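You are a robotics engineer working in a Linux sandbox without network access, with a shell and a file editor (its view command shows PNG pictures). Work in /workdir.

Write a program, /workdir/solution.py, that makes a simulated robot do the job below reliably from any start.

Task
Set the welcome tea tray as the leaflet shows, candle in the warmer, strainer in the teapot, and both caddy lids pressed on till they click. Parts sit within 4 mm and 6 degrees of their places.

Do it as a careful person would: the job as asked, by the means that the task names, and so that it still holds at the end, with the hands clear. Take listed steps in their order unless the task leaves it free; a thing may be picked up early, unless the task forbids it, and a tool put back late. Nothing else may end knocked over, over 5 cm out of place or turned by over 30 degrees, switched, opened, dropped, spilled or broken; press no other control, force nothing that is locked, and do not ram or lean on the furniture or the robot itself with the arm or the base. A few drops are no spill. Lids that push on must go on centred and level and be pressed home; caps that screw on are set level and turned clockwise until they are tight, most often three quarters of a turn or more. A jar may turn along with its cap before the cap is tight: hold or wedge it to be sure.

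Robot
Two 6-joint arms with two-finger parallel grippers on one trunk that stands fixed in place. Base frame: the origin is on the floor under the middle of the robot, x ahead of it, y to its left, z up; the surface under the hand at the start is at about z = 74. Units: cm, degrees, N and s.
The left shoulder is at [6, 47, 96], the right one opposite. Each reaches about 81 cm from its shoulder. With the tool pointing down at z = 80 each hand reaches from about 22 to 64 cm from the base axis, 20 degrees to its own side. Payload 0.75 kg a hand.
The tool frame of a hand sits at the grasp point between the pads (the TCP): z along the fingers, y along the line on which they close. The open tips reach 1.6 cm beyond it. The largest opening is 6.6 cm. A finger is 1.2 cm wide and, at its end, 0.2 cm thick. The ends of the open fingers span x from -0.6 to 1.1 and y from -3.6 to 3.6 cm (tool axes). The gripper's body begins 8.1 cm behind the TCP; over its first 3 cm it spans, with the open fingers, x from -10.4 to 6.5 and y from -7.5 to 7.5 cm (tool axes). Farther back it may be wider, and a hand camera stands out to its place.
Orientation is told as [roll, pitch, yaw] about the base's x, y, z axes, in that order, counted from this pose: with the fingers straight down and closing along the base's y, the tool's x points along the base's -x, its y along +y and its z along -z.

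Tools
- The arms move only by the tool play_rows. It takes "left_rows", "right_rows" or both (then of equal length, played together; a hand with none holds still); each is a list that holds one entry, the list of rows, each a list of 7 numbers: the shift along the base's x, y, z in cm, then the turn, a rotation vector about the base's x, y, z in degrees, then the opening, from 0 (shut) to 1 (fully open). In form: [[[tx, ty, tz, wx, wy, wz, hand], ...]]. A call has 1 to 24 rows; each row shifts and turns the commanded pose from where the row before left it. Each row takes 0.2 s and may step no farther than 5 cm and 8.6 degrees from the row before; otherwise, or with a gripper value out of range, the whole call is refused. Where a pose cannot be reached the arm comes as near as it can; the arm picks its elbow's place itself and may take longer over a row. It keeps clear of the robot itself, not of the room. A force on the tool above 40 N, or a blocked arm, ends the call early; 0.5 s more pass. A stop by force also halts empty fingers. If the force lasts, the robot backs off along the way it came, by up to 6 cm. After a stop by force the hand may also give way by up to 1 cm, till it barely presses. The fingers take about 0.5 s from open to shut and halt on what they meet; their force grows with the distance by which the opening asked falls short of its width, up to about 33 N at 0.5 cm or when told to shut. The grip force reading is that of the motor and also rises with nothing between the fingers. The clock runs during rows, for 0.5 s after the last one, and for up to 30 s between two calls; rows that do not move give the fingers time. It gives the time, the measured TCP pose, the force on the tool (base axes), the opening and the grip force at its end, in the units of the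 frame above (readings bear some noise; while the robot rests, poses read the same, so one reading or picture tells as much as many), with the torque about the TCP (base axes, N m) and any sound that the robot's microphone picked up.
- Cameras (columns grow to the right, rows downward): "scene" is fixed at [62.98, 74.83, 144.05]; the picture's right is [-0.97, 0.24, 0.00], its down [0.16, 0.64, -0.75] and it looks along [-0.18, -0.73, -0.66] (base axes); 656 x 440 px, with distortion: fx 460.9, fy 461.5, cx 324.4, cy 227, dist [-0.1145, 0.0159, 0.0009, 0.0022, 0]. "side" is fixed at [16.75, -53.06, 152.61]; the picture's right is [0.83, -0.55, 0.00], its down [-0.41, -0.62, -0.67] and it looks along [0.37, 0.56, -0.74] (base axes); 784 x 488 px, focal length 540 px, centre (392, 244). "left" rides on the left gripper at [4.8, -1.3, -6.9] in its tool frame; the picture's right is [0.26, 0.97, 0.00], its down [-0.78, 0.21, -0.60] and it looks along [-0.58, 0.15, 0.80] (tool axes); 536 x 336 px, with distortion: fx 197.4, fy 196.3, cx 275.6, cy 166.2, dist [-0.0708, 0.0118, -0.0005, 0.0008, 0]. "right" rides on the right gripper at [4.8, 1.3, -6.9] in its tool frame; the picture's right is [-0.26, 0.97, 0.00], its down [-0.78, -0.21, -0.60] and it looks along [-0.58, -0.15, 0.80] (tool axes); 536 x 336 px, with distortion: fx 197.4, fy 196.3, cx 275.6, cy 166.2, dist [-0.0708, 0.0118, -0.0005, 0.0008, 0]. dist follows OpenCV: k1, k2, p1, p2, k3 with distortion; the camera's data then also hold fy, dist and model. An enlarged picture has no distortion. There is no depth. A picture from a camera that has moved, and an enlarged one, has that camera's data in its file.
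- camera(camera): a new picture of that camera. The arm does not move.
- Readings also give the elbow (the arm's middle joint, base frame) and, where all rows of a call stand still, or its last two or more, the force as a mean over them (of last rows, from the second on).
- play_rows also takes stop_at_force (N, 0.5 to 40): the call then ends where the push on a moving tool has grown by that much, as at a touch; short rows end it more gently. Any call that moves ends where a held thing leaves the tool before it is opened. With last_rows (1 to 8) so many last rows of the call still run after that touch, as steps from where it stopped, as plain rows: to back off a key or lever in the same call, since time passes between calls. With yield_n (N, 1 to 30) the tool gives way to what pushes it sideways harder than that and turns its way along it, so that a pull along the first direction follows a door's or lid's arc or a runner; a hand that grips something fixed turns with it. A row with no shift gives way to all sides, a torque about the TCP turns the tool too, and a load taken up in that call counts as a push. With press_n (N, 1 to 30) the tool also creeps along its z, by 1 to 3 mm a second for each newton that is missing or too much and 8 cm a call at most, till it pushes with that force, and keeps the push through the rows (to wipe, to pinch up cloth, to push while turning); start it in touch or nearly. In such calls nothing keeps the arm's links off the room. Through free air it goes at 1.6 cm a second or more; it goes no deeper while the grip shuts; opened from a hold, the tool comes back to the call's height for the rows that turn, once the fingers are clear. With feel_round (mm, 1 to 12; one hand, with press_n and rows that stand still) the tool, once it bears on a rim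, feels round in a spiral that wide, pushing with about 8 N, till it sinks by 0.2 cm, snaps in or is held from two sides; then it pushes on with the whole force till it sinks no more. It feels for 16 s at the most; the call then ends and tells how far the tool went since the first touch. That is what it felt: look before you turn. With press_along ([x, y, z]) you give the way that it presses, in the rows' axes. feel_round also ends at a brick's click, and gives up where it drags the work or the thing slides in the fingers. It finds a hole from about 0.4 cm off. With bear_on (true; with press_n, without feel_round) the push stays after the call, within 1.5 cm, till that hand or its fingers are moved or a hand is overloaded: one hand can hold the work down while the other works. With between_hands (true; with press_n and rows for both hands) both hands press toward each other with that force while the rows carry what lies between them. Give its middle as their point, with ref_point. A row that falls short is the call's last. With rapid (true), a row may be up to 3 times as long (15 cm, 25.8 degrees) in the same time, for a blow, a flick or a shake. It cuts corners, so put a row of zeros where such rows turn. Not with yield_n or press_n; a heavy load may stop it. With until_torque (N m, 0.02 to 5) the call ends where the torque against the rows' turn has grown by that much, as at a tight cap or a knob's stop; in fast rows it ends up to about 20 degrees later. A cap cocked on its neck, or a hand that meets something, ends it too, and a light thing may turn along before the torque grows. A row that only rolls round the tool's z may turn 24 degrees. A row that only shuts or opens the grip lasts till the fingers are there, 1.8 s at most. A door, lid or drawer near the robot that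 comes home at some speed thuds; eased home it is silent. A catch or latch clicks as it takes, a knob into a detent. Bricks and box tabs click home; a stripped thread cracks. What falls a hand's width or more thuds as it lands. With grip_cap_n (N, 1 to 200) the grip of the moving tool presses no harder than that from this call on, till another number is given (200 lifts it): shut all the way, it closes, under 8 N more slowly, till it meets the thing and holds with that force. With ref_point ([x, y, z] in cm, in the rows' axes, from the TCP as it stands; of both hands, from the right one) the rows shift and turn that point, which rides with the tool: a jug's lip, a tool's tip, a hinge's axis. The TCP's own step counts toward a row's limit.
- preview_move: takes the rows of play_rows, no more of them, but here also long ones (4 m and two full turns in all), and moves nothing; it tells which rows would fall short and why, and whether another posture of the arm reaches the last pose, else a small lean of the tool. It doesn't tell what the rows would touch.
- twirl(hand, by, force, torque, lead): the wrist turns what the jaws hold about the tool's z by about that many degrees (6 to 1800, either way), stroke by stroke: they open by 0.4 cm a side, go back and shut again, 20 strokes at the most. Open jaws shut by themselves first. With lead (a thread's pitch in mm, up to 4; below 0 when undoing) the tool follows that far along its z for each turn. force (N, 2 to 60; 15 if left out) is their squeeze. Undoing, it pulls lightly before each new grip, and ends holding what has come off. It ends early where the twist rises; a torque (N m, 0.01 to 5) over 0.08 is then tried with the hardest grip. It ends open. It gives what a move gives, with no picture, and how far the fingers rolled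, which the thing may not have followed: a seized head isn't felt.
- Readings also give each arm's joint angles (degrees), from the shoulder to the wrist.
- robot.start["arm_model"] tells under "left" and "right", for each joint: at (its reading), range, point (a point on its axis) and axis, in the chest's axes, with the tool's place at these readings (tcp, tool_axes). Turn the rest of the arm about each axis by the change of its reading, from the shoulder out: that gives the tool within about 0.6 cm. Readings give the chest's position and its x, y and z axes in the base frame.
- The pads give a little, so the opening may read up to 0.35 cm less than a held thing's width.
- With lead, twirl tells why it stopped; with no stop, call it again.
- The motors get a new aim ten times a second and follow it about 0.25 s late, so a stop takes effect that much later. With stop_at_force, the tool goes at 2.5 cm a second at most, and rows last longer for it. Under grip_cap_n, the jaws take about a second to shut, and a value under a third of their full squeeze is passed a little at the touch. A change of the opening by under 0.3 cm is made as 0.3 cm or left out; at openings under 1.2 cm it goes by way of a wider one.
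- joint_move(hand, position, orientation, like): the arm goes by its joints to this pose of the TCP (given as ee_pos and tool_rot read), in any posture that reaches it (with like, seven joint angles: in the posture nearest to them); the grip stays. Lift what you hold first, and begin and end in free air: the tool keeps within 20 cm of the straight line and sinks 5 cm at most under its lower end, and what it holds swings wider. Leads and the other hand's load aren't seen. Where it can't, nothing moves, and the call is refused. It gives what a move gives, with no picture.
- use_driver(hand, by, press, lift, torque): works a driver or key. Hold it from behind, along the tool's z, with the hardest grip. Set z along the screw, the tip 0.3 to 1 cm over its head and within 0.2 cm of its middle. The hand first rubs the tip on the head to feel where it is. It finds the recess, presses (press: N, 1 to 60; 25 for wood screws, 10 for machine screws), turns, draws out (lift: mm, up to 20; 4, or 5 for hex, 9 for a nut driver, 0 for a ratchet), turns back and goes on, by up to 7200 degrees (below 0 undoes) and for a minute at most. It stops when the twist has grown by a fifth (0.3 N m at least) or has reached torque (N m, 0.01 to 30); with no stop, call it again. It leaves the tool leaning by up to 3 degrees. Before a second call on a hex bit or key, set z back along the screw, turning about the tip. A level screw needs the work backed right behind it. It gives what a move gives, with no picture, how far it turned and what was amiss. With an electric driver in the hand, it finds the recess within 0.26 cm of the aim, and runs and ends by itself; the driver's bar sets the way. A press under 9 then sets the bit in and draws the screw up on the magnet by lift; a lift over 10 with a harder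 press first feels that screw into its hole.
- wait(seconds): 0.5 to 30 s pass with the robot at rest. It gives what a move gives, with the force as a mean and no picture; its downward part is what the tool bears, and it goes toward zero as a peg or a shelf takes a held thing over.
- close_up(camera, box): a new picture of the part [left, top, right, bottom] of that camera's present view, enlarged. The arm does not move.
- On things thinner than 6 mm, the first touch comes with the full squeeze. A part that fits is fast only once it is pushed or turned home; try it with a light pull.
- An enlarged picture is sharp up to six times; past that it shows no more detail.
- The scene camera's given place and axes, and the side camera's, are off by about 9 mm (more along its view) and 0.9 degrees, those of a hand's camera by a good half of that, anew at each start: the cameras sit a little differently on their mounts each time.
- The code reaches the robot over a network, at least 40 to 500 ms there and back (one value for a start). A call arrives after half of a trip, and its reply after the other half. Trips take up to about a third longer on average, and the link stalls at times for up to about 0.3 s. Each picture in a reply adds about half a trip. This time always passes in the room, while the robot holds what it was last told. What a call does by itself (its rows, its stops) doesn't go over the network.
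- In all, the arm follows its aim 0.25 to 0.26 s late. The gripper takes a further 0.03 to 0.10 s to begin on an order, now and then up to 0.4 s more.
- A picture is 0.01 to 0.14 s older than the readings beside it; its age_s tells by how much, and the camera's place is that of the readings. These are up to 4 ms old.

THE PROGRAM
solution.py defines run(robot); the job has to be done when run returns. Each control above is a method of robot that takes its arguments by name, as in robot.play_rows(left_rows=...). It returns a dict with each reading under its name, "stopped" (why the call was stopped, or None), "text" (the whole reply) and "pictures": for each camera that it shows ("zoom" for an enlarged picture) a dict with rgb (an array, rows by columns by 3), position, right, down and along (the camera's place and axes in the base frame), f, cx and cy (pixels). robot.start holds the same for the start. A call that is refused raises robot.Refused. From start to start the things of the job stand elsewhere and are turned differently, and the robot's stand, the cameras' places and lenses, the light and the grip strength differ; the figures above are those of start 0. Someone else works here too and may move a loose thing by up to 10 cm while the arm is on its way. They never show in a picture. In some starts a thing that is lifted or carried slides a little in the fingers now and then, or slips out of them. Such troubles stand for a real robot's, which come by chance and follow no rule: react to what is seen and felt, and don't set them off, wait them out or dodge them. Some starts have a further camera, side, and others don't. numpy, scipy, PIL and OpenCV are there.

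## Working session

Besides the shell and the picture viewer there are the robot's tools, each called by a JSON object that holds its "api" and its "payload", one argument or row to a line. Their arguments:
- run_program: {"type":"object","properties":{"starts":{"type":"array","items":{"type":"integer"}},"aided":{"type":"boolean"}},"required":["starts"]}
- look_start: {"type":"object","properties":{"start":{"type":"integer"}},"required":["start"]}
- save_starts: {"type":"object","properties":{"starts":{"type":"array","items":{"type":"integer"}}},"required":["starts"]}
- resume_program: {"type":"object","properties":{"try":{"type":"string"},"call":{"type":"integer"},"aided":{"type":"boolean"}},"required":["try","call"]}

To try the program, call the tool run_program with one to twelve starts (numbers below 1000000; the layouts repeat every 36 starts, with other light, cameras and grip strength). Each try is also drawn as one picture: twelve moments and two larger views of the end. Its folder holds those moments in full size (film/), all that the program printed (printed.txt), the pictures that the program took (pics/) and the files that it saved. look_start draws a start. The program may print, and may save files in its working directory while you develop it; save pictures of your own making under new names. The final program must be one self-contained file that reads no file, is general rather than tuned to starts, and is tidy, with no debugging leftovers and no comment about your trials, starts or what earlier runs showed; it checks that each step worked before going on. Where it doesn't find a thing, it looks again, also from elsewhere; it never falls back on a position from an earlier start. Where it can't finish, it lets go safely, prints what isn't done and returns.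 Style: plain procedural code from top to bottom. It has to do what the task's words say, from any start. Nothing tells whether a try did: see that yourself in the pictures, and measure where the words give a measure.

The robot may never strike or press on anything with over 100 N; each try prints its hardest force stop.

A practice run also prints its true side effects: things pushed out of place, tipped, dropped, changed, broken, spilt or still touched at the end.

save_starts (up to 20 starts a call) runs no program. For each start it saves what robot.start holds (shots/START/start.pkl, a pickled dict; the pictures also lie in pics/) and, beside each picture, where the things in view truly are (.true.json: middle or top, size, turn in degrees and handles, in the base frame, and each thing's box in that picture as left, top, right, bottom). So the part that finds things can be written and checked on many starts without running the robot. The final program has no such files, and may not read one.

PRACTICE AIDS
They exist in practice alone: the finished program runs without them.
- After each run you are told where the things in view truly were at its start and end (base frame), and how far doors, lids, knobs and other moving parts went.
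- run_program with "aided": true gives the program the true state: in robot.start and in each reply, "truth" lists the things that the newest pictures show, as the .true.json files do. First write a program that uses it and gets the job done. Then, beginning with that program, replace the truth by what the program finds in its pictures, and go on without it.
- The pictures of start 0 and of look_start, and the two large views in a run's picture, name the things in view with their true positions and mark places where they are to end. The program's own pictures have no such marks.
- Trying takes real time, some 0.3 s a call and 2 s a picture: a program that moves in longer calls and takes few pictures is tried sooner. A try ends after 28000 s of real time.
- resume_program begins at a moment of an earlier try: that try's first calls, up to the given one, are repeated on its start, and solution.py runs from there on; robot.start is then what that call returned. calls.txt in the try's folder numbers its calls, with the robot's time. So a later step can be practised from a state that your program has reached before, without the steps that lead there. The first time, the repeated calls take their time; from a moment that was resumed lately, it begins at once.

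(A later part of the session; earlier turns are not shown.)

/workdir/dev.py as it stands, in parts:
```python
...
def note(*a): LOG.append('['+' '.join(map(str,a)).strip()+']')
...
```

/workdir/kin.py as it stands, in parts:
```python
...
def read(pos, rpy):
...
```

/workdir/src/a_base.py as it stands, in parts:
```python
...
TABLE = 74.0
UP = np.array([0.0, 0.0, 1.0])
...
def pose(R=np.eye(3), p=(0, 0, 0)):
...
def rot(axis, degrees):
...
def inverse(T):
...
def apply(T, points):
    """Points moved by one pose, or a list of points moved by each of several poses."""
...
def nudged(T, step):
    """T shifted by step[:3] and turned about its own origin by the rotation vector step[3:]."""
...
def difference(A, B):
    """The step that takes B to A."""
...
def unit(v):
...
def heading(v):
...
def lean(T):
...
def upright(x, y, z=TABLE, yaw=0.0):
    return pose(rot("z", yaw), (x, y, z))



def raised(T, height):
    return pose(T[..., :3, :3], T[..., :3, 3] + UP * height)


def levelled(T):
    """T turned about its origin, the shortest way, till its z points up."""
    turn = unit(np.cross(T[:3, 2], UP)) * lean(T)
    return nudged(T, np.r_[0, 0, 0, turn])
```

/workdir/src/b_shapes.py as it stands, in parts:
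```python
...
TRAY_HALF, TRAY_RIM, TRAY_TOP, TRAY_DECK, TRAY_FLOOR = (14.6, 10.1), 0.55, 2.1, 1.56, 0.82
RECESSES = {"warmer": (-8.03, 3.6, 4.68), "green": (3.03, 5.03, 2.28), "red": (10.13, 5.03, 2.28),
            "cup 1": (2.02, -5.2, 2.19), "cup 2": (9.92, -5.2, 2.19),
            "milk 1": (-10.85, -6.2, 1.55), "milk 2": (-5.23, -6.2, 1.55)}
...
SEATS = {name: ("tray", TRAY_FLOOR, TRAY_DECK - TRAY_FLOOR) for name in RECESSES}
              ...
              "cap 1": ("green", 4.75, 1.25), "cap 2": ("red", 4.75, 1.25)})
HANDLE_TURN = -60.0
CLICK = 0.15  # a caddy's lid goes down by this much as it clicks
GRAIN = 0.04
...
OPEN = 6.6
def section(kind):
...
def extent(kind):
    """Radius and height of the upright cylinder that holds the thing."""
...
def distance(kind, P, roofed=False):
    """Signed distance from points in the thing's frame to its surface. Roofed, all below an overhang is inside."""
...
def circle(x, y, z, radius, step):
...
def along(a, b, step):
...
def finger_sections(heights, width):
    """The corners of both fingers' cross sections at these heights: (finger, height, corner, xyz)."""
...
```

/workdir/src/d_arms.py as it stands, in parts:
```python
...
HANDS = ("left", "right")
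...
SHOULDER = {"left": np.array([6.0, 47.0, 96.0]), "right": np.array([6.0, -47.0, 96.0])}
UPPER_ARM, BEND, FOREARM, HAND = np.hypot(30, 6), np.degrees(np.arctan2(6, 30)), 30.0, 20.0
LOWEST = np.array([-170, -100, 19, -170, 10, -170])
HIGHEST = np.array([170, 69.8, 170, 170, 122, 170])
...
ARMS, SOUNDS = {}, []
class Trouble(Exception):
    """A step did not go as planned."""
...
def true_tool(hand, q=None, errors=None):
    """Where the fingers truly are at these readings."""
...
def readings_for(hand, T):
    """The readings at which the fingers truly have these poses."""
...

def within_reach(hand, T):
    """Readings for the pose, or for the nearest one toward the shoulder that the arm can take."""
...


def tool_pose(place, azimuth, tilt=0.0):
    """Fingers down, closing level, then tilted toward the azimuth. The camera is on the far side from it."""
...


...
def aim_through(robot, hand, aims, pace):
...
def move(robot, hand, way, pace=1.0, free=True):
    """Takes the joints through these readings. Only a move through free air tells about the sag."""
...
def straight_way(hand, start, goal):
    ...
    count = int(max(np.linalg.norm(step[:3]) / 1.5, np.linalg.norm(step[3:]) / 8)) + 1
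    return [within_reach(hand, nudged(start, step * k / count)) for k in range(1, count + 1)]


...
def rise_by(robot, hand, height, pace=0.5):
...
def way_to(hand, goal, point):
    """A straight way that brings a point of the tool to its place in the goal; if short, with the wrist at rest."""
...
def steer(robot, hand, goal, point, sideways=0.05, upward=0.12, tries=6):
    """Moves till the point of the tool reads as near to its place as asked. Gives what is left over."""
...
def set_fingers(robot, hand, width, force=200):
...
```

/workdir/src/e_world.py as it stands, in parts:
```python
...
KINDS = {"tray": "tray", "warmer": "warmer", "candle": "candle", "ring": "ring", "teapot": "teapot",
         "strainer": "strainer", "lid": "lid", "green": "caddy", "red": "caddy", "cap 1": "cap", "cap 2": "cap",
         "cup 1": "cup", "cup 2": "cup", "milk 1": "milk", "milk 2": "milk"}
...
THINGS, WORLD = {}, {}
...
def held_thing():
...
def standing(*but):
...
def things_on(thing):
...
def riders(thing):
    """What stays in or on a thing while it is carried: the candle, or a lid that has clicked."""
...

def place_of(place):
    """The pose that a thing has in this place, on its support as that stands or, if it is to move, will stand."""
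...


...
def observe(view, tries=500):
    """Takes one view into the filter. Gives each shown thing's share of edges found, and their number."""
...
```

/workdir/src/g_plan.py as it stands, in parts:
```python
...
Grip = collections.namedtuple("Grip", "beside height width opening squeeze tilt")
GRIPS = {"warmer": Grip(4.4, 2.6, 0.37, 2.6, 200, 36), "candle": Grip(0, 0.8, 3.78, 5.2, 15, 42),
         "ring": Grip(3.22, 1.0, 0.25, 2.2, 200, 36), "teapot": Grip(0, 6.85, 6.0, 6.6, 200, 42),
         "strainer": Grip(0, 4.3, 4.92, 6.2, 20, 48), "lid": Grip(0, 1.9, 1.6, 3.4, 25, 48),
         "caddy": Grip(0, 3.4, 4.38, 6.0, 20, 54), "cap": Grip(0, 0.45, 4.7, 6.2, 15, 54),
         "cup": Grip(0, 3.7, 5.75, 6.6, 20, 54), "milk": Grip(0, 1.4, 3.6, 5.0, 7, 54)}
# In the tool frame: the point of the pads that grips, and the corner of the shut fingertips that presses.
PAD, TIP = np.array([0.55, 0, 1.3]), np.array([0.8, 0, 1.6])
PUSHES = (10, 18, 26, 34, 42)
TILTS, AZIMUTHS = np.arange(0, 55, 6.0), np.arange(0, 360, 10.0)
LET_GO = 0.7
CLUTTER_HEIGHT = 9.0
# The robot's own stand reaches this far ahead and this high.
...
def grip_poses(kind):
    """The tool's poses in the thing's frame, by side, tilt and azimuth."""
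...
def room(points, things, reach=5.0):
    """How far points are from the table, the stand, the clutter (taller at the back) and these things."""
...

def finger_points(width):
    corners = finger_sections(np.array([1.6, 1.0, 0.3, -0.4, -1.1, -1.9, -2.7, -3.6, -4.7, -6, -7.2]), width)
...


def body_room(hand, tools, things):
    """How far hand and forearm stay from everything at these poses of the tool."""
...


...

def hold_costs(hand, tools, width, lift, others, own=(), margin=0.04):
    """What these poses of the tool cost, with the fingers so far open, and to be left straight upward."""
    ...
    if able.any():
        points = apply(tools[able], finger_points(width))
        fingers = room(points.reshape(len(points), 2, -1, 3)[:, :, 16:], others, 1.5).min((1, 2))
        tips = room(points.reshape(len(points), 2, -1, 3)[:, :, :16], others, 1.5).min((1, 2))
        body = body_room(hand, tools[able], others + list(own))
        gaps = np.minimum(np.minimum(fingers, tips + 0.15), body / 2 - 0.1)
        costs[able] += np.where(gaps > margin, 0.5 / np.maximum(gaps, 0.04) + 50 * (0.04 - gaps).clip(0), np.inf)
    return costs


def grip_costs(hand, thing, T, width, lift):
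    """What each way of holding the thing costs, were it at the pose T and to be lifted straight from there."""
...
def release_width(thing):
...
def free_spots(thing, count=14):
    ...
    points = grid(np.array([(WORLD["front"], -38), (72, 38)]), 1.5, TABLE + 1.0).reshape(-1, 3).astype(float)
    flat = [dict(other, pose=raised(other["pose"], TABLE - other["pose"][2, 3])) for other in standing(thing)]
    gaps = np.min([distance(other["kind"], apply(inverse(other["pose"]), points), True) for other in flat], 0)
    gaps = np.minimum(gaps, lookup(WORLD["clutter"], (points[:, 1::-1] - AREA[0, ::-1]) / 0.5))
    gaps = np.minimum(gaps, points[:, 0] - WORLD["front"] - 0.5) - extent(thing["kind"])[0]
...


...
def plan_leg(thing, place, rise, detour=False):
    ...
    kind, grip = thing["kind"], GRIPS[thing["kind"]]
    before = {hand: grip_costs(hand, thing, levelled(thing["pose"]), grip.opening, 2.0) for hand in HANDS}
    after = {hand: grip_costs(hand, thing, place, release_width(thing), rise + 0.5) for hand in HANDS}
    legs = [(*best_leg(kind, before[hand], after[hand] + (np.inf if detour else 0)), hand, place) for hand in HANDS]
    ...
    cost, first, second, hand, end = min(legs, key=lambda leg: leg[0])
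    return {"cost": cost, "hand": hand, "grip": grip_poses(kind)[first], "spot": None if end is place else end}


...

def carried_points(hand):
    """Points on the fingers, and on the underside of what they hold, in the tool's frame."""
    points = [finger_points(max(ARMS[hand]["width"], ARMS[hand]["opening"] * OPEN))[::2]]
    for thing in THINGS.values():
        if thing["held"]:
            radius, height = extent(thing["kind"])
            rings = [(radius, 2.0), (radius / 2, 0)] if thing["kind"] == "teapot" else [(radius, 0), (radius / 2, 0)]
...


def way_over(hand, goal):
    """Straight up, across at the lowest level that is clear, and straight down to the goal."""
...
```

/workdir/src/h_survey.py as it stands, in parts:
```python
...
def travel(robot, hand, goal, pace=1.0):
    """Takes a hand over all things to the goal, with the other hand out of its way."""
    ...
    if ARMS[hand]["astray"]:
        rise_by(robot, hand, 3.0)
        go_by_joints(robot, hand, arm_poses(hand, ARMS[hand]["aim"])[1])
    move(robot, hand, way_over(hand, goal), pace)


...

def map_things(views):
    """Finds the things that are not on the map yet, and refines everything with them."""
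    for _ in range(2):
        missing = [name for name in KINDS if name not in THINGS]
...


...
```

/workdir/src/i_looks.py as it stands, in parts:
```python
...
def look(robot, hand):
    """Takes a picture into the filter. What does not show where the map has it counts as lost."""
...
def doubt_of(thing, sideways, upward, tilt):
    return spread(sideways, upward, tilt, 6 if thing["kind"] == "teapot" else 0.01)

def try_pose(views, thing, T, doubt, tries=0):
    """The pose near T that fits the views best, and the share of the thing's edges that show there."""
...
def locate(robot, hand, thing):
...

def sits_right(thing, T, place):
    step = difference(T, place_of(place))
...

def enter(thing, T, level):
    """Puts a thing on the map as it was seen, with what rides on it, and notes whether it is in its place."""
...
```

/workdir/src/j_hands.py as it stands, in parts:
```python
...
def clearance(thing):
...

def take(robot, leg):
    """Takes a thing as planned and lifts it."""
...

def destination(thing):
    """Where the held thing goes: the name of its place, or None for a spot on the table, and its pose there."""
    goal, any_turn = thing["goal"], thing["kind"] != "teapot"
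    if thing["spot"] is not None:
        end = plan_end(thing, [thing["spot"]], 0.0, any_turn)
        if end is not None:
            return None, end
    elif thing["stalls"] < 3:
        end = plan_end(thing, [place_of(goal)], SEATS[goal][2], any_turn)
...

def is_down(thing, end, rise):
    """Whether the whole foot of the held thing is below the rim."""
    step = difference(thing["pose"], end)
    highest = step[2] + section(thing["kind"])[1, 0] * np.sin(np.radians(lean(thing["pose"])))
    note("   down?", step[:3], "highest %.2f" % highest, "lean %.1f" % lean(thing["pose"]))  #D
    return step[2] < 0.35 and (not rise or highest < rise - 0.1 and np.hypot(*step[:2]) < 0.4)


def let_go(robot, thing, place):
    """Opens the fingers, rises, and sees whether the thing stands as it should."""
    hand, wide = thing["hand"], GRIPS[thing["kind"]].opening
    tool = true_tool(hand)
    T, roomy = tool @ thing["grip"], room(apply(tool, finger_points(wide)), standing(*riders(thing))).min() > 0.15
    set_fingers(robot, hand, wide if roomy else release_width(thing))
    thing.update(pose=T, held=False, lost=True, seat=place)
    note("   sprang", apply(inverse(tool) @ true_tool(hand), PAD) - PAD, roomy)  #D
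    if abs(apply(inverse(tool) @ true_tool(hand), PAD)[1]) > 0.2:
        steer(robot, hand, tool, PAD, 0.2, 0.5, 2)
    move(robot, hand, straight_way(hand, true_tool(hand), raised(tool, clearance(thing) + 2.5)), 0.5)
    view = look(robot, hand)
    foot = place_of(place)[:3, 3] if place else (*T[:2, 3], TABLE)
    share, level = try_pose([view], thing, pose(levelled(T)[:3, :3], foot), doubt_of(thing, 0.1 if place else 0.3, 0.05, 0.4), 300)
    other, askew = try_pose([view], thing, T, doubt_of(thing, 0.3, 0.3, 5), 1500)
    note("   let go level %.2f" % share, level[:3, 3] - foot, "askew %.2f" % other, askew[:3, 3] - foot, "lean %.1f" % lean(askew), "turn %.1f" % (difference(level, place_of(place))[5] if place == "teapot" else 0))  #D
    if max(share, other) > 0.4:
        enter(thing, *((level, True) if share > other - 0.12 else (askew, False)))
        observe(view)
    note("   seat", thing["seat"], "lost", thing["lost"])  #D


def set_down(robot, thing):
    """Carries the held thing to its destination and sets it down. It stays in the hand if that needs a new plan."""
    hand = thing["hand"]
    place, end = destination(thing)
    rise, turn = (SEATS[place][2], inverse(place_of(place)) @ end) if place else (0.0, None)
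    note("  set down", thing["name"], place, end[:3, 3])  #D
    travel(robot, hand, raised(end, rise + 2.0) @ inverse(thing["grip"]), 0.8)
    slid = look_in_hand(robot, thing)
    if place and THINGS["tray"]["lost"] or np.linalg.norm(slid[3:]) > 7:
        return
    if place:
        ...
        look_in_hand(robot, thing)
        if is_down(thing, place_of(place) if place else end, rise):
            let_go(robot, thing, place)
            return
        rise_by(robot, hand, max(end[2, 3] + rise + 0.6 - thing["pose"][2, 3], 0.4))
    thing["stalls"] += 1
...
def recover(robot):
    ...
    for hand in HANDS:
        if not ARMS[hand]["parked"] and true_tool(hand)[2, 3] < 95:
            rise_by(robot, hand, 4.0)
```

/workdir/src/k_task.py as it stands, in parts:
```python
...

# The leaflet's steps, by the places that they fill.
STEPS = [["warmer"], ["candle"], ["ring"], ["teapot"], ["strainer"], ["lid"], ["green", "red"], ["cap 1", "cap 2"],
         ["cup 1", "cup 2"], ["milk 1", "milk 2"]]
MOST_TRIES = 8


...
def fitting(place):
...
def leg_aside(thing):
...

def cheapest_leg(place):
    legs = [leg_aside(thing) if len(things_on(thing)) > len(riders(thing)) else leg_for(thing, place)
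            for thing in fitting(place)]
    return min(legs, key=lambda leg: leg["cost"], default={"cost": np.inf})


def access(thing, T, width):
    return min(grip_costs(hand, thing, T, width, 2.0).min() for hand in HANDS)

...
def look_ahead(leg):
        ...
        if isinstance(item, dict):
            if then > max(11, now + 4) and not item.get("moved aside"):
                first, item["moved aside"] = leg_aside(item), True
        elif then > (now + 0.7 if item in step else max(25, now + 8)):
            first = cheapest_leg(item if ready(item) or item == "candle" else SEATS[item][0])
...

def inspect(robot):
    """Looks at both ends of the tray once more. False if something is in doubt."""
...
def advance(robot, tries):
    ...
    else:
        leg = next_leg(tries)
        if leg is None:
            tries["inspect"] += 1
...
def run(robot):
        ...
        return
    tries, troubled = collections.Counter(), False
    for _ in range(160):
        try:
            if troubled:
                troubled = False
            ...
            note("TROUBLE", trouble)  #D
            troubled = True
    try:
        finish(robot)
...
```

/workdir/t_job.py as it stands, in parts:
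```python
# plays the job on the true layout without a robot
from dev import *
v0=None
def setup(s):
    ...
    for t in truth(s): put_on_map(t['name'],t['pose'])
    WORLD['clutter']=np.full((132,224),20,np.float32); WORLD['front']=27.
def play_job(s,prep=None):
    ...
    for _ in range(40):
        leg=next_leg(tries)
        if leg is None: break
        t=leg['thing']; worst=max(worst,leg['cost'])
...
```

```bash
cd /workdir; rm -rf old/src_014; cp -r src old/src_014; python3 - <<'E'
import re
def sub(f,a,b):
    s=open('src/'+f).read(); assert s.count(a)==1,(f,a,s.count(a)); open('src/'+f,'w').write(s.replace(a,b))
def between(f,a,b,new):
    s=open('src/'+f).read(); i=s.index(a); j=s.index(b,i) if b else len(s); open('src/'+f,'w').write(s[:i]+new+s[j:])

sub('a_base.py','''    return pose(rot("z", yaw), (x, y, z))



def raised(T, height):
    return pose(T[..., :3, :3], T[..., :3, 3] + UP * height)
''','''    return pose(rot("z", yaw), (x, y, z))


def shifted(T, shift):
    places = T[..., :3, 3] + shift
    return pose(np.broadcast_to(T[..., :3, :3], places.shape + (3,)), places)


def raised(T, height):
    return shifted(T, np.multiply.outer(height, UP))
''')
between('d_arms.py','def within_reach','def tool_pose','''def within_reach(hand, T, elbow=LOWEST[2]):
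    """Readings for the poses, or for the nearest ones toward the shoulder that leave the elbow bent so far."""
    back = unit((SHOULDER[hand] - T[..., :3, 3] + HAND * T[..., :3, 2]) * (1, 1, 0))
    pull, step = np.full(T.shape[:-2], 12.75), 6.4
    for _ in range(8):
        q = readings_for(hand, shifted(T, (pull - step)[..., None] * back))
        pull, step = pull - step * ((q[..., 2] >= elbow) & (q[..., 1] <= HIGHEST[1])), step / 2
    return np.clip(readings_for(hand, shifted(T, pull[..., None] * back)), LOWEST - 3, HIGHEST + 3)


def with_bent_elbow(hand, T, ends):
    """Readings for poses on a way. Away from its ends the elbow stays bent: a straight arm reads false forces."""
    gaps = [np.linalg.norm(T[..., :3, 3] - true_tool(hand, q)[:3, 3], axis=-1) for q in ends]
    return within_reach(hand, T, np.min([q[2] + 4 * gap for q, gap in zip(ends, gaps)], 0).clip(LOWEST[2], 36))


''')
sub('d_arms.py','''    return [within_reach(hand, nudged(start, step * k / count)) for k in range(1, count + 1)]''','''    return list(within_reach(hand, np.array([nudged(start, step * k / count) for k in range(1, count + 1)])))''')

sub('g_plan.py','"candle": Grip(0, 0.8, 3.78, 5.2, 15, 42)','"candle": Grip(0, 0.95, 3.78, 5.2, 15, 42)')
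sub('g_plan.py','''"milk": Grip(0, 1.4, 3.6, 5.0, 7, 54)}''','''"milk": Grip(0, 1.4, 3.6, 5.0, 7, 54),
         "tray": Grip(0, 1.65, TRAY_RIM, 2.4, 200, 30)}''')
sub('g_plan.py','''np.arange(0, 55, 6.0), np.arange(0, 360, 10.0)
LET_GO = 0.7
''','''np.arange(0, 55, 3.0), np.arange(0, 360, 10.0)
# The fingers open by this much at the least: to let go of a thing, and to get round it.
LET_GO, GET_ROUND = 0.5, 0.7
# A pose of the hand that costs more than this is a tight one.
TIGHT = 10.0
''')
sub('g_plan.py','own=(), margin=0.04):','own=(), margin=-0.12):')
sub('g_plan.py','''    before = {hand: grip_costs(hand, thing, levelled(thing["pose"]), grip.opening, 2.0) for hand in HANDS}
''','''    openings = (grip.opening, min(grip.width + GET_ROUND, OPEN))
    both = {hand: np.array([grip_costs(hand, thing, levelled(thing["pose"]), width, 2.0) + 4 * k
                            for k, width in enumerate(openings)]) for hand in HANDS}
    before = {hand: both[hand].min(0) for hand in HANDS}
''')
sub('g_plan.py','''    return {"cost": cost, "hand": hand, "grip": grip_poses(kind)[first], "spot": None if end is place else end}''',
'''    return {"cost": cost, "hand": hand, "grip": grip_poses(kind)[first], "spot": None if end is place else end,
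            "opening": openings[both[hand][(slice(None), *first)].argmin()]}''')
sub('g_plan.py','''for other in standing(thing)]
    gaps = np.min([distance''','''for other in standing(thing)]
    flat.append({"kind": "tray", "pose": WORLD.get("tray goal", THINGS["tray"]["pose"])})
    gaps = np.min([distance''')
between('g_plan.py','def way_over',None,'''def clear_levels(hand, tools, ends):
    """How high each pose on these ways has to be raised to pass over everything; less is asked near the ends."""
    points, things = carried_points(hand), standing()
    to_end = np.min([np.linalg.norm((tools - true_tool(hand, q))[..., :2, 3], axis=-1) for q in ends], 0)
    margin = np.minimum(1.0 + 0.3 * to_end, 2.2) if held_thing() else 2.4
    lift, step = np.full(tools.shape[:-2], 31.5), 16.0
    for _ in range(6):
        T = true_tool(hand, with_bent_elbow(hand, raised(tools, lift - step), ends)).reshape(-1, 4, 4)
        gaps = np.minimum(room(apply(T, points), things, 2.5).min(1), body_room(hand, T, things))
        lift, step = lift - step * (gaps.reshape(lift.shape) > margin), step / 2
    return np.where(lift > 0, tools[..., 2, 3] + lift, 0)


def way_over(hand, goal):
    """Up, across and down to the goal. What is held goes round tall things if it can, so as to stay low."""
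    ends, start = [ARMS[hand]["q"], within_reach(hand, goal)], true_tool(hand)
    count = int((abs(ends[1] - ends[0]) * (1, 1, 0.6, 0.3, 0.4, 0.2)).max() / 1.5) + 4
    tools = true_tool(hand, np.linspace(*ends, count))[None]
    if held_thing():
        low = raised(tools, min(start[2, 3], goal[2, 3]) - tools[..., 2, 3])
        bulges = np.outer([0, 0.15, -0.15, 0.3, -0.3, 0.45, -0.45], np.sin(np.linspace(0, np.pi, count)))
        tools = np.concatenate([tools, shifted(low, bulges[..., None] * np.cross(UP, (goal - start)[:3, 3]))])
    levels = clear_levels(hand, tools, ends)
    levels[:, [0, -1]] = np.maximum(levels[:, [0, -1]], (start[2, 3], goal[2, 3]))
    apart = abs(np.subtract.outer(np.arange(count), np.arange(count)))
    slack = np.where(np.isin(np.arange(count), (0, count - 1)), 0, 2)
    levels = (levels[:, None] - (apart - slack).clip(0) * (1.3 if held_thing() else 0.8)).max(2)
    tools = raised(tools, (levels - tools[..., 2, 3]).clip(0))
    ways = with_bent_elbow(hand, tools, ends)
    places = true_tool(hand, ways)[..., :3, 3]
    heights = places[:, 1:, 2] - min(start[2, 3], goal[2, 3]) + 3
    costs = (np.linalg.norm(np.diff(places, axis=1), axis=2) * heights).sum(1)
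    good = (abs(np.diff(ways, axis=1)).max((1, 2)) < 16) & (places[..., 0].min(1) > places[0, :, 0].min() - 0.5)
    best = np.where(good | (np.arange(len(ways)) == 0), costs, np.inf).argmin()
    up, down = (with_bent_elbow(hand, raised(T, np.linspace(0, lift, int(abs(lift) / 1.5) + 2)), ends)
                for T, lift in ((start, tools[best, 0, 2, 3] - start[2, 3]), (goal, tools[best, -1, 2, 3] - goal[2, 3])))
    return [*up[1:], *ways[best, 1:-1], *down[::-1]]
''')
sub('h_survey.py','''        rise_by(robot, hand, 3.0)
        go_by_joints''','''        move(robot, hand, with_bent_elbow(hand, raised(true_tool(hand), np.arange(1, 5.0)), [ARMS[hand]["q"]]), 0.5)
        go_by_joints''')
E
grep -n "good = " src/g_plan.py
```

```text
212:    good = (abs(np.diff(ways, axis=1)).max((1, 2)) < 16) & (places[..., 0].min(1) > places[0, :, 0].min() - 0.5)
```

```bash
cd /workdir; cat > ed.py <<'E'
def sub(f,a,b):
    s=open('/workdir/src/'+f).read(); assert s.count(a)==1,(f,a,s.count(a)); open('/workdir/src/'+f,'w').write(s.replace(a,b))
def between(f,a,b,new):
    s=open('/workdir/src/'+f).read(); i=s.index(a); j=s.index(b,i) if b else len(s); open('/workdir/src/'+f,'w').write(s[:i]+new+s[j:])
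E
python3 - <<'E'
from ed import *
sub('g_plan.py','''    good = (abs(np.diff(ways, axis=1)).max((1, 2)) < 16) & (places[..., 0].min(1) > places[0, :, 0].min() - 0.5)
''','''    over_table = places[..., 0].min(1) > min(places[0, :, 0].min() - 0.5, WORLD["front"] + 4)
    good = over_table & (abs(np.diff(ways, axis=1)).max((1, 2)) < 16)
''')
sub('e_world.py','''def place_of(place):''','''def seat_pose(place):
    """The pose in the tray's frame that the leaflet gives to this place."""
    support, height, _ = SEATS[place]
    return upright(*RECESSES[place][:2], height, HANDLE_TURN) if support == "tray" else raised(seat_pose(support), height)


def place_of(place):''')
sub('i_looks.py','6 if thing["kind"] == "teapot" else 0.01)','6 if thing["kind"] in ("teapot", "tray") else 0.01)')
between('i_looks.py','def sits_right','def enter','''def foot_height(thing, T, end):
    """How far the highest point of the thing's foot is over where it would be at the end."""
    return T[2, 3] - end[2, 3] + section(thing["kind"])[1, 0] * np.sin(np.radians(lean(T)))


def sits_right(thing, T, place):
    step = difference(T, place_of(place))
    turned = thing["kind"] == "teapot" and abs(step[5]) > 3.5
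    return np.hypot(*step[:2]) < 0.35 and abs(step[2]) < 0.3 and foot_height(thing, T, place_of(place)) < 0.45 and not turned


''')
between('j_hands.py','def take(','def destination','''def grasp(robot, thing, hand, grip, opening):
    """Shuts the fingers on a thing as planned. Gives the thing's pose in the tool."""
    rule = GRIPS[thing["kind"]]
    ARMS[hand]["opening"] = opening / OPEN
    travel(robot, hand, raised(levelled(thing["pose"]) @ grip, clearance(thing) + 2.5))
    locate(robot, hand, thing)
    aside = min((opening - rule.width) / 2.8, 0.22)
    steer(robot, hand, raised(thing["pose"] @ grip, clearance(thing) + 0.5), PAD, 0.7 * aside, 0.35, 3)
    steer(robot, hand, thing["pose"] @ grip, PAD, 0.25, 0.25, 2)
    locate(robot, hand, thing)
    miss = steer(robot, hand, thing["pose"] @ grip, PAD, 0.22, 0.17, 3)
    if np.linalg.norm(miss) > 0.6:
        raise Trouble(f"the hand does not get at the {thing['name']}")
    held = inverse(true_tool(hand)) @ thing["pose"]
    SOUNDS.clear()
    set_fingers(robot, hand, 0, rule.squeeze)
    note("   grip miss", miss, "width", ARMS[hand]["width"])  #D
    if not max(rule.width - 0.65, 0.06) < ARMS[hand]["width"] < rule.width + 0.4:
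        set_fingers(robot, hand, opening)
        thing["lost"] = True
        raise Trouble(f"the grip on the {thing['name']} failed")
    # The fingers centre the thing between them as they shut.
    held[1, 3] = inverse(grip)[1, 3] + (held[1, :3] - inverse(grip)[1, :3]) @ -apply(grip, PAD)
    return held


def take(robot, leg):
    """Takes a thing and lifts it."""
    thing, hand = leg["thing"], leg["hand"]
    held = grasp(robot, thing, hand, leg["grip"], leg["opening"])
    depth = SEATS[thing["seat"]][2] if thing["seat"] else 0.0
    thing.update(grip=held, held=True, hand=hand, width=ARMS[hand]["width"], seat=None, goal=leg["place"],
                 spot=leg["spot"], stalls=0)
    for rider in riders(thing):
        rider["lost"] = True
    rise_by(robot, hand, depth + 2.0, 0.4)


def slide_tray(robot, end, hand, grip):
    """Pinches the tray's rim and slides the tray over the table to this pose."""
    tray, arm = THINGS["tray"], ARMS[hand]
    held = grasp(robot, tray, hand, grip, GRIPS["tray"].opening)
    tray["lost"] = True
    move(robot, hand, straight_way(hand, true_tool(hand), end @ inverse(held)), 0.25, free=False)
    aim_through(robot, hand, [arm["q"] - arm["sag"]], 0.5)
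    T = true_tool(hand) @ held
    note("   slid", difference(T, tray["pose"]), "of", difference(end, tray["pose"]))  #D
    tray["pose"] = upright(*T[:2, 3], yaw=heading(T[:, 0]))
    set_fingers(robot, hand, GRIPS["tray"].opening)
    rise_by(robot, hand, 3.0)


''')
sub('j_hands.py','''    if thing["spot"] is not None:
        end = plan_end''','''    if thing["spot"] is not None and thing["stalls"] < 2:
        end = plan_end''')
sub('j_hands.py','''    elif thing["stalls"] < 3:''','''    elif thing["spot"] is None and thing["stalls"] < 3:''')
between('j_hands.py','def is_down','def set_down','''def is_down(thing, end, rise):
    """Whether the whole foot of the held thing is below the rim or, where there is none, on the table."""
    step, highest = difference(thing["pose"], end), foot_height(thing, thing["pose"], end)
    note("   down?", step[:3], "highest %.2f" % highest, "lean %.1f" % lean(thing["pose"]))  #D
    return step[2] < 0.35 and highest < rise - 0.1 and np.hypot(*step[:2]) < 0.4 if rise else step[2] < 0.9


def centre(robot, thing, place):
    """Uses the play in a seat of the stack to bring the held thing nearer to the place that the leaflet gives."""
    hand, foot = thing["hand"], thing["grip"][:3, 3]
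    miss = (apply(true_tool(hand), foot) - (THINGS["tray"]["pose"] @ seat_pose(place))[:3, 3]) * (1, 1, 0)
    if np.linalg.norm(miss) > 0.13:
        goal = shifted(true_tool(hand), 0.1 * UP - unit(miss) * min(np.linalg.norm(miss), 0.3))
        move(robot, hand, way_to(hand, goal, foot), 0.3, free=False)
        note("   centre", miss, "->", apply(true_tool(hand), foot) - (THINGS["tray"]["pose"] @ seat_pose(place))[:3, 3])  #D


def let_go(robot, thing, place):
    """Opens the fingers, rises, and looks at the thing. Unless it plainly stands as it should, it counts as lost."""
    hand, tool, rule = thing["hand"], true_tool(thing["hand"]), GRIPS[thing["kind"]]
    T, others = tool @ thing["grip"], standing(*riders(thing))
    widths = [width for width in np.linspace(rule.opening, release_width(thing), 5)
              if room(apply(tool, finger_points(width)), others).min() > 0.15]
    set_fingers(robot, hand, max(widths + [release_width(thing)]))
    thing.update(pose=T, held=False, lost=True, seat=place)
    note("   sprang", apply(inverse(tool) @ true_tool(hand), PAD) - PAD, len(widths))  #D
    if abs(apply(inverse(tool) @ true_tool(hand), PAD)[1]) > 0.2:
        steer(robot, hand, tool, PAD, 0.2, 0.5, 2)
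    move(robot, hand, straight_way(hand, true_tool(hand), raised(tool, clearance(thing) + 2.5)), 0.5)
    view = look(robot, hand)
    foot = place_of(place)[:3, 3] if place else (*T[:2, 3], TABLE)
    share, level = try_pose([view], thing, pose(levelled(T)[:3, :3], foot), doubt_of(thing, 0.1 if place else 0.3, 0.05, 0.4), 300)
    other, askew = try_pose([view], thing, T, doubt_of(thing, 0.3, 0.3, 5), 1500)
    note("   let go level %.2f" % share, level[:3, 3] - foot, "askew %.2f" % other, askew[:3, 3] - foot, "lean %.1f" % lean(askew), "turn %.1f" % (difference(level, place_of(place))[5] if place == "teapot" else 0))  #D
    T = level if share > other - 0.12 else askew
    if max(share, other) > 0.4 and (not place or sits_right(thing, T, place)):
        enter(thing, T, T is level)
        observe(view)
    note("   seat", thing["seat"], "lost", thing["lost"])  #D


''')
sub('j_hands.py','''        if is_down(thing, place_of(place) if place else end, rise):
''','''        if is_down(thing, place_of(place) if place else end, rise):
            if place in ("ring", "teapot", "strainer", "lid"):
                centre(robot, thing, place)
''')
sub('j_hands.py','''        if not ARMS[hand]["parked"] and true_tool(hand)[2, 3] < 95:
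''','''        if room(apply(true_tool(hand), carried_points(hand)), standing()).min() < 1.5:
''')
sub('g_plan.py','''        if thing["held"]:
            radius''','''        if thing["held"] and thing["hand"] == hand:
            radius''')

sub('g_plan.py','''def carried_points''','''def hardest_place(T):
    """What it costs to get at the worst place in the leaflet's order, with the tray at the pose T."""
    filled, worst = [{"kind": "tray", "pose": T}], 0.0
    for step in STEPS:
        ends = [{"kind": KINDS[place], "pose": T @ seat_pose(place)} for place in step]
        for place, end in zip(step, ends):
            tools = end["pose"] @ grip_poses(end["kind"])[:, ::2 - (place == "candle")]
            worst = max(worst, min(hold_costs(hand, tools, release_width(end), SEATS[place][2] + 0.5, filled, [end]).min()
                                   for hand in HANDS))
            if worst > TIGHT:
                return worst
        filled += ends
    return worst


def swept_by_tray(end):
    """Points on the tray's sides on its way to this pose."""
    start, corners = THINGS["tray"]["pose"], np.array([(1, 1), (-1, 1), (-1, -1), (1, -1), (1, 1)]) * TRAY_HALF
    sides = [along(np.r_[a, z], np.r_[b, z], 0.7) for a, b in zip(corners, corners[1:]) for z in (0.4, 1.2, TRAY_TOP)]
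    return np.vstack([apply(nudged(start, difference(end, start) * share), np.vstack(sides)) for share in (0.3, 0.65, 1)])


def in_the_way(points, gap):
    """The loose things that come so near to these points."""
    return [thing for thing in standing() if thing["kind"] != "tray" and not thing["seat"]
            and distance(thing["kind"], apply(inverse(thing["pose"]), points)).min() < gap]


def plan_tray():
    """A pose close to the tray's first one from which all places can be filled in order. None if it is to stay."""
    T, home = THINGS["tray"]["pose"], WORLD["tray home"]
    if hardest_place(T) < TIGHT:
        return None
    options = []
    for shift in [np.zeros(3)] + [rot("z", bearing) @ (far, 0, 0) for far in (2.0, 3.8) for bearing in range(90, 271, 30)]:
        for turn in range(-21, 22, 7):
            end = nudged(home, np.r_[shift, 0, 0, turn])
            points, step = swept_by_tray(end), difference(end, T)
            if room(raised(pose(p=points[0]), 0)[:3, 3] * 0 + points * (1, 1, 0) + (TABLE + 2) * UP, []).min() > 0.5:
                options.append((np.linalg.norm(step[:3]) + abs(step[5]) / 5 + 3 * len(in_the_way(points, 0.8)), end))
    for _, end in sorted(options, key=lambda option: option[0]):
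        if hardest_place(end) < 0.6 * TIGHT:
            return end
    return home if np.linalg.norm((T - home)[:3, 3]) > 4.5 else None


def plan_pinch(end):
    """The hand and the grip on the rim with which the tray slides to this pose with little twisting."""
    tray, (x, y) = THINGS["tray"], np.subtract(TRAY_HALF, TRAY_RIM / 2)
    places = np.array([upright(u, v, 0) for u in np.linspace(-12, 12, 7) for v in (-y, y)]
                      + [upright(u, v, 0, 90) for u in (-x, x) for v in np.linspace(-7.5, 7.5, 5)])
    grips = places[:, None, None] @ grip_poses("tray")[0, :, ::len(AZIMUTHS) // 2]
    step = difference(inverse(tray["pose"]) @ end, np.eye(4))
    slide = unit(np.r_[step[:2], 12 * np.radians(step[5])])
    twists = abs(12 * slide[2] - np.cross(places[:, :3, 3], slide * (1, 1, 0))[:, 2])
    costs = np.array([sum(hold_costs(hand, T @ grips, GRIPS["tray"].opening, 2.0, standing(tray), [dict(tray, pose=T)])
                          for T in (tray["pose"], end)) + twists[:, None, None] / 3
                      + (TILTS[:grips.shape[1], None] / 20) ** 2 for hand in HANDS])
    best = np.unravel_index(costs.argmin(), costs.shape)
    note("pinch", HANDS[best[0]], places[best[1], :2, 3], "tilt", TILTS[best[2]], "cost %.1f" % costs[best], "twist %.1f" % twists[best[1]])  #D
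    if not np.isfinite(costs[best]):
        raise Trouble("no hand gets at the tray")
    return HANDS[best[0]], grips[best[1:]]


def carried_points''')
sub('g_plan.py','room(raised(pose(p=points[0]), 0)[:3, 3] * 0 + points * (1, 1, 0) + (TABLE + 2) * UP, []).min() > 0.5','room(points[points[:, 2] > TABLE + 2], []).min() > 0.5')
sub('k_task.py','''# The leaflet's steps, by the places that they fill.
STEPS = [["warmer"], ["candle"], ["ring"], ["teapot"], ["strainer"], ["lid"], ["green", "red"], ["cap 1", "cap 2"],
         ["cup 1", "cup 2"], ["milk 1", "milk 2"]]
''','')
sub('b_shapes.py','''HANDLE_TURN = -60.0
''','''# The leaflet's steps, by the places that they fill.
STEPS = [["warmer"], ["candle"], ["ring"], ["teapot"], ["strainer"], ["lid"], ["green", "red"], ["cap 1", "cap 2"],
         ["cup 1", "cup 2"], ["milk 1", "milk 2"]]
HANDLE_TURN = -60.0
''')
sub('h_survey.py','''            map_things(views)
''','''            map_things(views)
            WORLD["tray home"] = THINGS["tray"]["pose"]
''')
sub('k_task.py','''def cheapest_leg(place):
''','''def cheapest_leg(place):
    """The best next leg toward filling this place: with what belongs there, or with what lies in the way."""
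    radius, height = extent(KINDS[place]) if place != "teapot" else section("teapot").max(0)
    shaft = np.vstack([circle(0, 0, z, r, 0.7)[0] for r in (radius, radius / 2) for z in np.arange(0, height + 3)])
    for other in in_the_way(apply(place_of(place), shaft), 0.2):
        if other["name"] != SEATS[place][0] and not any(other is thing for thing in fitting(place)):
            return leg_aside(other)
''')
sub('k_task.py','then > max(11, now + 4) and','then > max(TIGHT, now + 4) and')
sub('k_task.py','max(25, now + 8)','max(TIGHT + 4, now + 6)')
sub('k_task.py','''def inspect(robot):''','''def settle_tray(robot, tries):
    """The leaflet's first step: brings the empty tray within reach, if it is not. False if nothing is to be done."""
    end = plan_tray() if tries["tray"] < 7 and not things_on(THINGS["tray"]) else None
    if end is None:
        return False
    tries["tray"] += 1
    WORLD["tray goal"] = end
    legs = [leg_aside(thing) for thing in in_the_way(swept_by_tray(end), 0.8)]
    note("tray to", difference(end, THINGS["tray"]["pose"]), [(leg["thing"]["name"], leg["cost"]) for leg in legs])  #D
    if not legs:
        tries["tray"] += 1
        slide_tray(robot, end, *plan_pinch(end))
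    elif np.isfinite(min(leg["cost"] for leg in legs)):
        take(robot, min(legs, key=lambda leg: leg["cost"]))
    return True


def inspect(robot):''')
sub('k_task.py','''    else:
        leg = next_leg(tries)''','''    elif not settle_tray(robot, tries):
        leg = next_leg(tries)''')
sub('k_task.py','''    tries, troubled = collections.Counter(), False
    for _ in range(160):
''','''    tries, troubled = collections.Counter(), False
    while tries["steps"] < 200 and tries["troubles"] < 16:
        tries["steps"] += 1
''')
sub('k_task.py','''            troubled = True
''','''            tries["troubles"] += 1
            troubled = True
''')
E
python3 - <<'E'
s=open('/workdir/t_job.py').read()
s=s.replace("WORLD['front']=27.","WORLD['front']=27.; WORLD['tray home']=THINGS['tray']['pose']")
s=s.replace("""        leg=next_leg(tries)
""","""        got=[]
        def slide(robot,end,hand,grip): THINGS['tray']['pose']=end
        dev.take=lambda robot,leg: got.append(leg); dev.slide_tray=slide
        if settle_tray(None,tries):
            if not got: continue
            leg=got[0]
        else: leg=next_leg(tries)
""").replace("from dev import *","from dev import *\nimport dev")
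open('/workdir/t_job.py','w').write(s)
E
export OMP_NUM_THREADS=1 OPENBLAS_NUM_THREADS=1; (python3 t_job.py $(seq 0 17) > o1.txt 2>&1 &  python3 t_job.py $(seq 18 35) > o2.txt 2>&1; wait); cat o1.txt o2.txt | cut -c1-420
```

```text
0 5s worst 6 lid~:R9/5 milk1~:R9/5 milk2~:R9/5  
1 6s worst 5 milk2~:R6/5  
2 4s worst 6   
3 4s worst 4   
4 4s worst 4   
5 6s worst 9 [first milk 2 2.3 -> inf] milk2~:L45/9 cap1~:R18/9  
6 5s worst 5 milk2~:R6/5 milk1~:R9/5  
7 5s worst 4   
8 4s worst 5   
9 5s worst 5   
10 6s worst 8 [first red 1.8 -> 19.7] red~:L33/8 milk2~:R6/5  
11 3s worst 7 teapot~:L15/7  
12 6s worst 10 candle~:L0/8 teapot~:L42/10  
13 4s worst 5   
14 5s worst 6   
15 5s worst 5 milk1~:R9/5  
16 5s worst 4   
17 4s worst 7 teapot~:L24/7  
18 6s worst 11 [tray to [ -1.     1.73   0.     0.     0.   -14.  ] []] [pinch right [12.   -9.82] tilt 15.0 cost 3.4 twist 1.7] teapot~:L24/8 green~:R9/11 milk1~:R30/6  
19 18s worst 8 warmer~:L0/5 ring~:L3/6 [first place cup 1 5.5 -> inf] [first place milk 2 3.7 -> inf] teapot~:L33/7 [first place milk 1 3.6 -> inf] cup2~:R9/8  
20 4s worst 6   
21 4s worst 6 lid~:R6/6  
22 4s worst 9 teapot~:L12/7  
23 4s worst 7   
24 4s worst 6   
25 4s worst 6   
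26 5s worst 6   
27 4s worst 6   
28 14s worst 8 [tray to [-1.9   3.29  0.    0.    0.   14.  ] [('candle', np.float64(5.987717434323909))]] candle~:L6/6 [tray to [-1.9   3.29  0.    0.    0.   14.  ] []] [pinch left [-14.32  -3.75] tilt 18.0 cost 4.4 twist 4.0] teapot~:L21/8  
29 4s worst 6   
30 4s worst 9 teapot~:L18/8 lid~:R0/6  
31 5s worst 7 candle~:R0/7 milk2~:R0/5  
32 4s worst 10 candle:L33/10 teapot~:L15/8  
33 5s worst 11 candle~:R39/11 teapot~:L15/7  
34 5s worst 4   
35 8s worst 9 [tray to [  0.   0.   0.   0.   0. -14.] []] [pinch left [14.32  7.5 ] tilt 3.0 cost 5.4 twist 12.0] candle~:L3/6 red~:R12/5 cup2~:R21/7  
```

```bash
cd /workdir; python3 - <<'E'
from ed import *
between('g_plan.py','def finger_points','def body_room','''def finger_points(width, step=0.25):
    """Points on the fingers' edges and faces, from the tips upward."""
    corners = finger_sections(np.r_[np.arange(1.6, -3.5, -step), -4.1, -4.7, -6, -7.2], width).swapaxes(0, 1)
    return np.concatenate([corners, (corners + np.roll(corners, 1, 2)) / 2], 2).reshape(-1, 3)


''')
sub('g_plan.py','''        points = apply(tools[able], finger_points(width))
        fingers = room(points.reshape(len(points), 2, -1, 3)[:, :, 16:], others, 1.5).min((1, 2))
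        tips = room(points.reshape(len(points), 2, -1, 3)[:, :, :16], others, 1.5).min((1, 2))
        body = body_room(hand, tools[able], others + list(own))
        gaps = np.minimum(np.minimum(fingers, tips + 0.15), body / 2 - 0.1)
''','''        points = finger_points(width)
        fingers = (room(apply(tools[able], points), others, 1.5) + 0.15 * (points[:, 2] > 0.8)).min(1)
        gaps = np.minimum(fingers, body_room(hand, tools[able], others + list(own)) / 2 - 0.1)
''')
sub('g_plan.py','''ARMS[hand]["opening"] * OPEN))[::2]]''','''ARMS[hand]["opening"] * OPEN), 1.2)]''')
E
export OMP_NUM_THREADS=1 OPENBLAS_NUM_THREADS=1; (python3 t_job.py 5 10 11 12 18 19 21 22 > o1.txt 2>&1 &  python3 t_job.py 25 27 28 30 32 33 35 > o2.txt 2>&1; wait); cat o1.txt o2.txt | cut -c1-520
```

```text
5 11s worst 9 [first milk 2 2.3 -> inf] milk2~:L45/9 [first place red 1.6 -> 2.4] cap1~:R18/9  
10 10s worst 8 [first red 1.8 -> 19.7] red~:L33/8 milk2~:R6/5  
11 7s worst 6 [tray to [-1.73  1.    0.    0.    0.    7.  ] []] [pinch left [-14.32  -7.5 ] tilt 3.0 cost 1.5 twist 0.3]  
12 12s worst 12 [tray to [0. 0. 0. 0. 0. 7.] []] [pinch right [14.32 -7.5 ] tilt 0.0 cost 5.1 twist 12.0] candle~:L0/12 teapot~:L42/10  
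18 9s worst 11 [tray to [-1.9   3.29  0.    0.    0.   -7.  ] []] [pinch left [-8.   -9.82] tilt 0.0 cost 1.7 twist 0.3] teapot~:L24/7 green~:R6/11 milk1~:R30/6  
19 23s worst 8 warmer~:L0/5 ring~:L3/6 [first place cup 1 5.5 -> inf] [first place milk 2 3.7 -> inf] teapot~:L33/7 [first place milk 1 4.1 -> inf] cup2~:R9/8  
21 6s worst 8 lid~:R6/6  
22 7s worst 6 [tray to [-1.73  1.    0.    0.    0.    7.  ] []] [pinch left [-14.32  -7.5 ] tilt 3.0 cost 1.7 twist 0.8]  
25 8s worst 6 [tray to [-1.73  1.    0.    0.    0.    0.  ] []] [pinch left [-8.   -9.82] tilt 6.0 cost 2.0 twist 0.9]  
27 8s worst 7 [tray to [0. 0. 0. 0. 0. 7.] []] [pinch right [14.32 -7.5 ] tilt 3.0 cost 5.2 twist 12.0]  
28 8s worst 9 [first place candle 1.6 -> inf] teapot~:L21/9  
30 7s worst 10 [tray to [-1.73  1.    0.    0.    0.   21.  ] []] [pinch left [-14.32  -3.75] tilt 9.0 cost 4.3 twist 6.6] candle~:R3/10 teapot~:L18/7  
32 11s worst 10 [tray to [-3.8  0.   0.   0.   0.   0. ] []] [pinch right [ 0.   -9.82] tilt 3.0 cost 1.8 twist 0.5] candle~:L3/10 teapot~:L15/7  
33 9s worst 15 candle~:R39/15 teapot~:L15/7  
35 11s worst 9 [tray to [  0.   0.   0.   0.   0. -14.] []] [pinch left [14.32  7.5 ] tilt 3.0 cost 5.4 twist 12.0] candle~:L3/7 red~:R12/5 cup2~:R21/7  
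```

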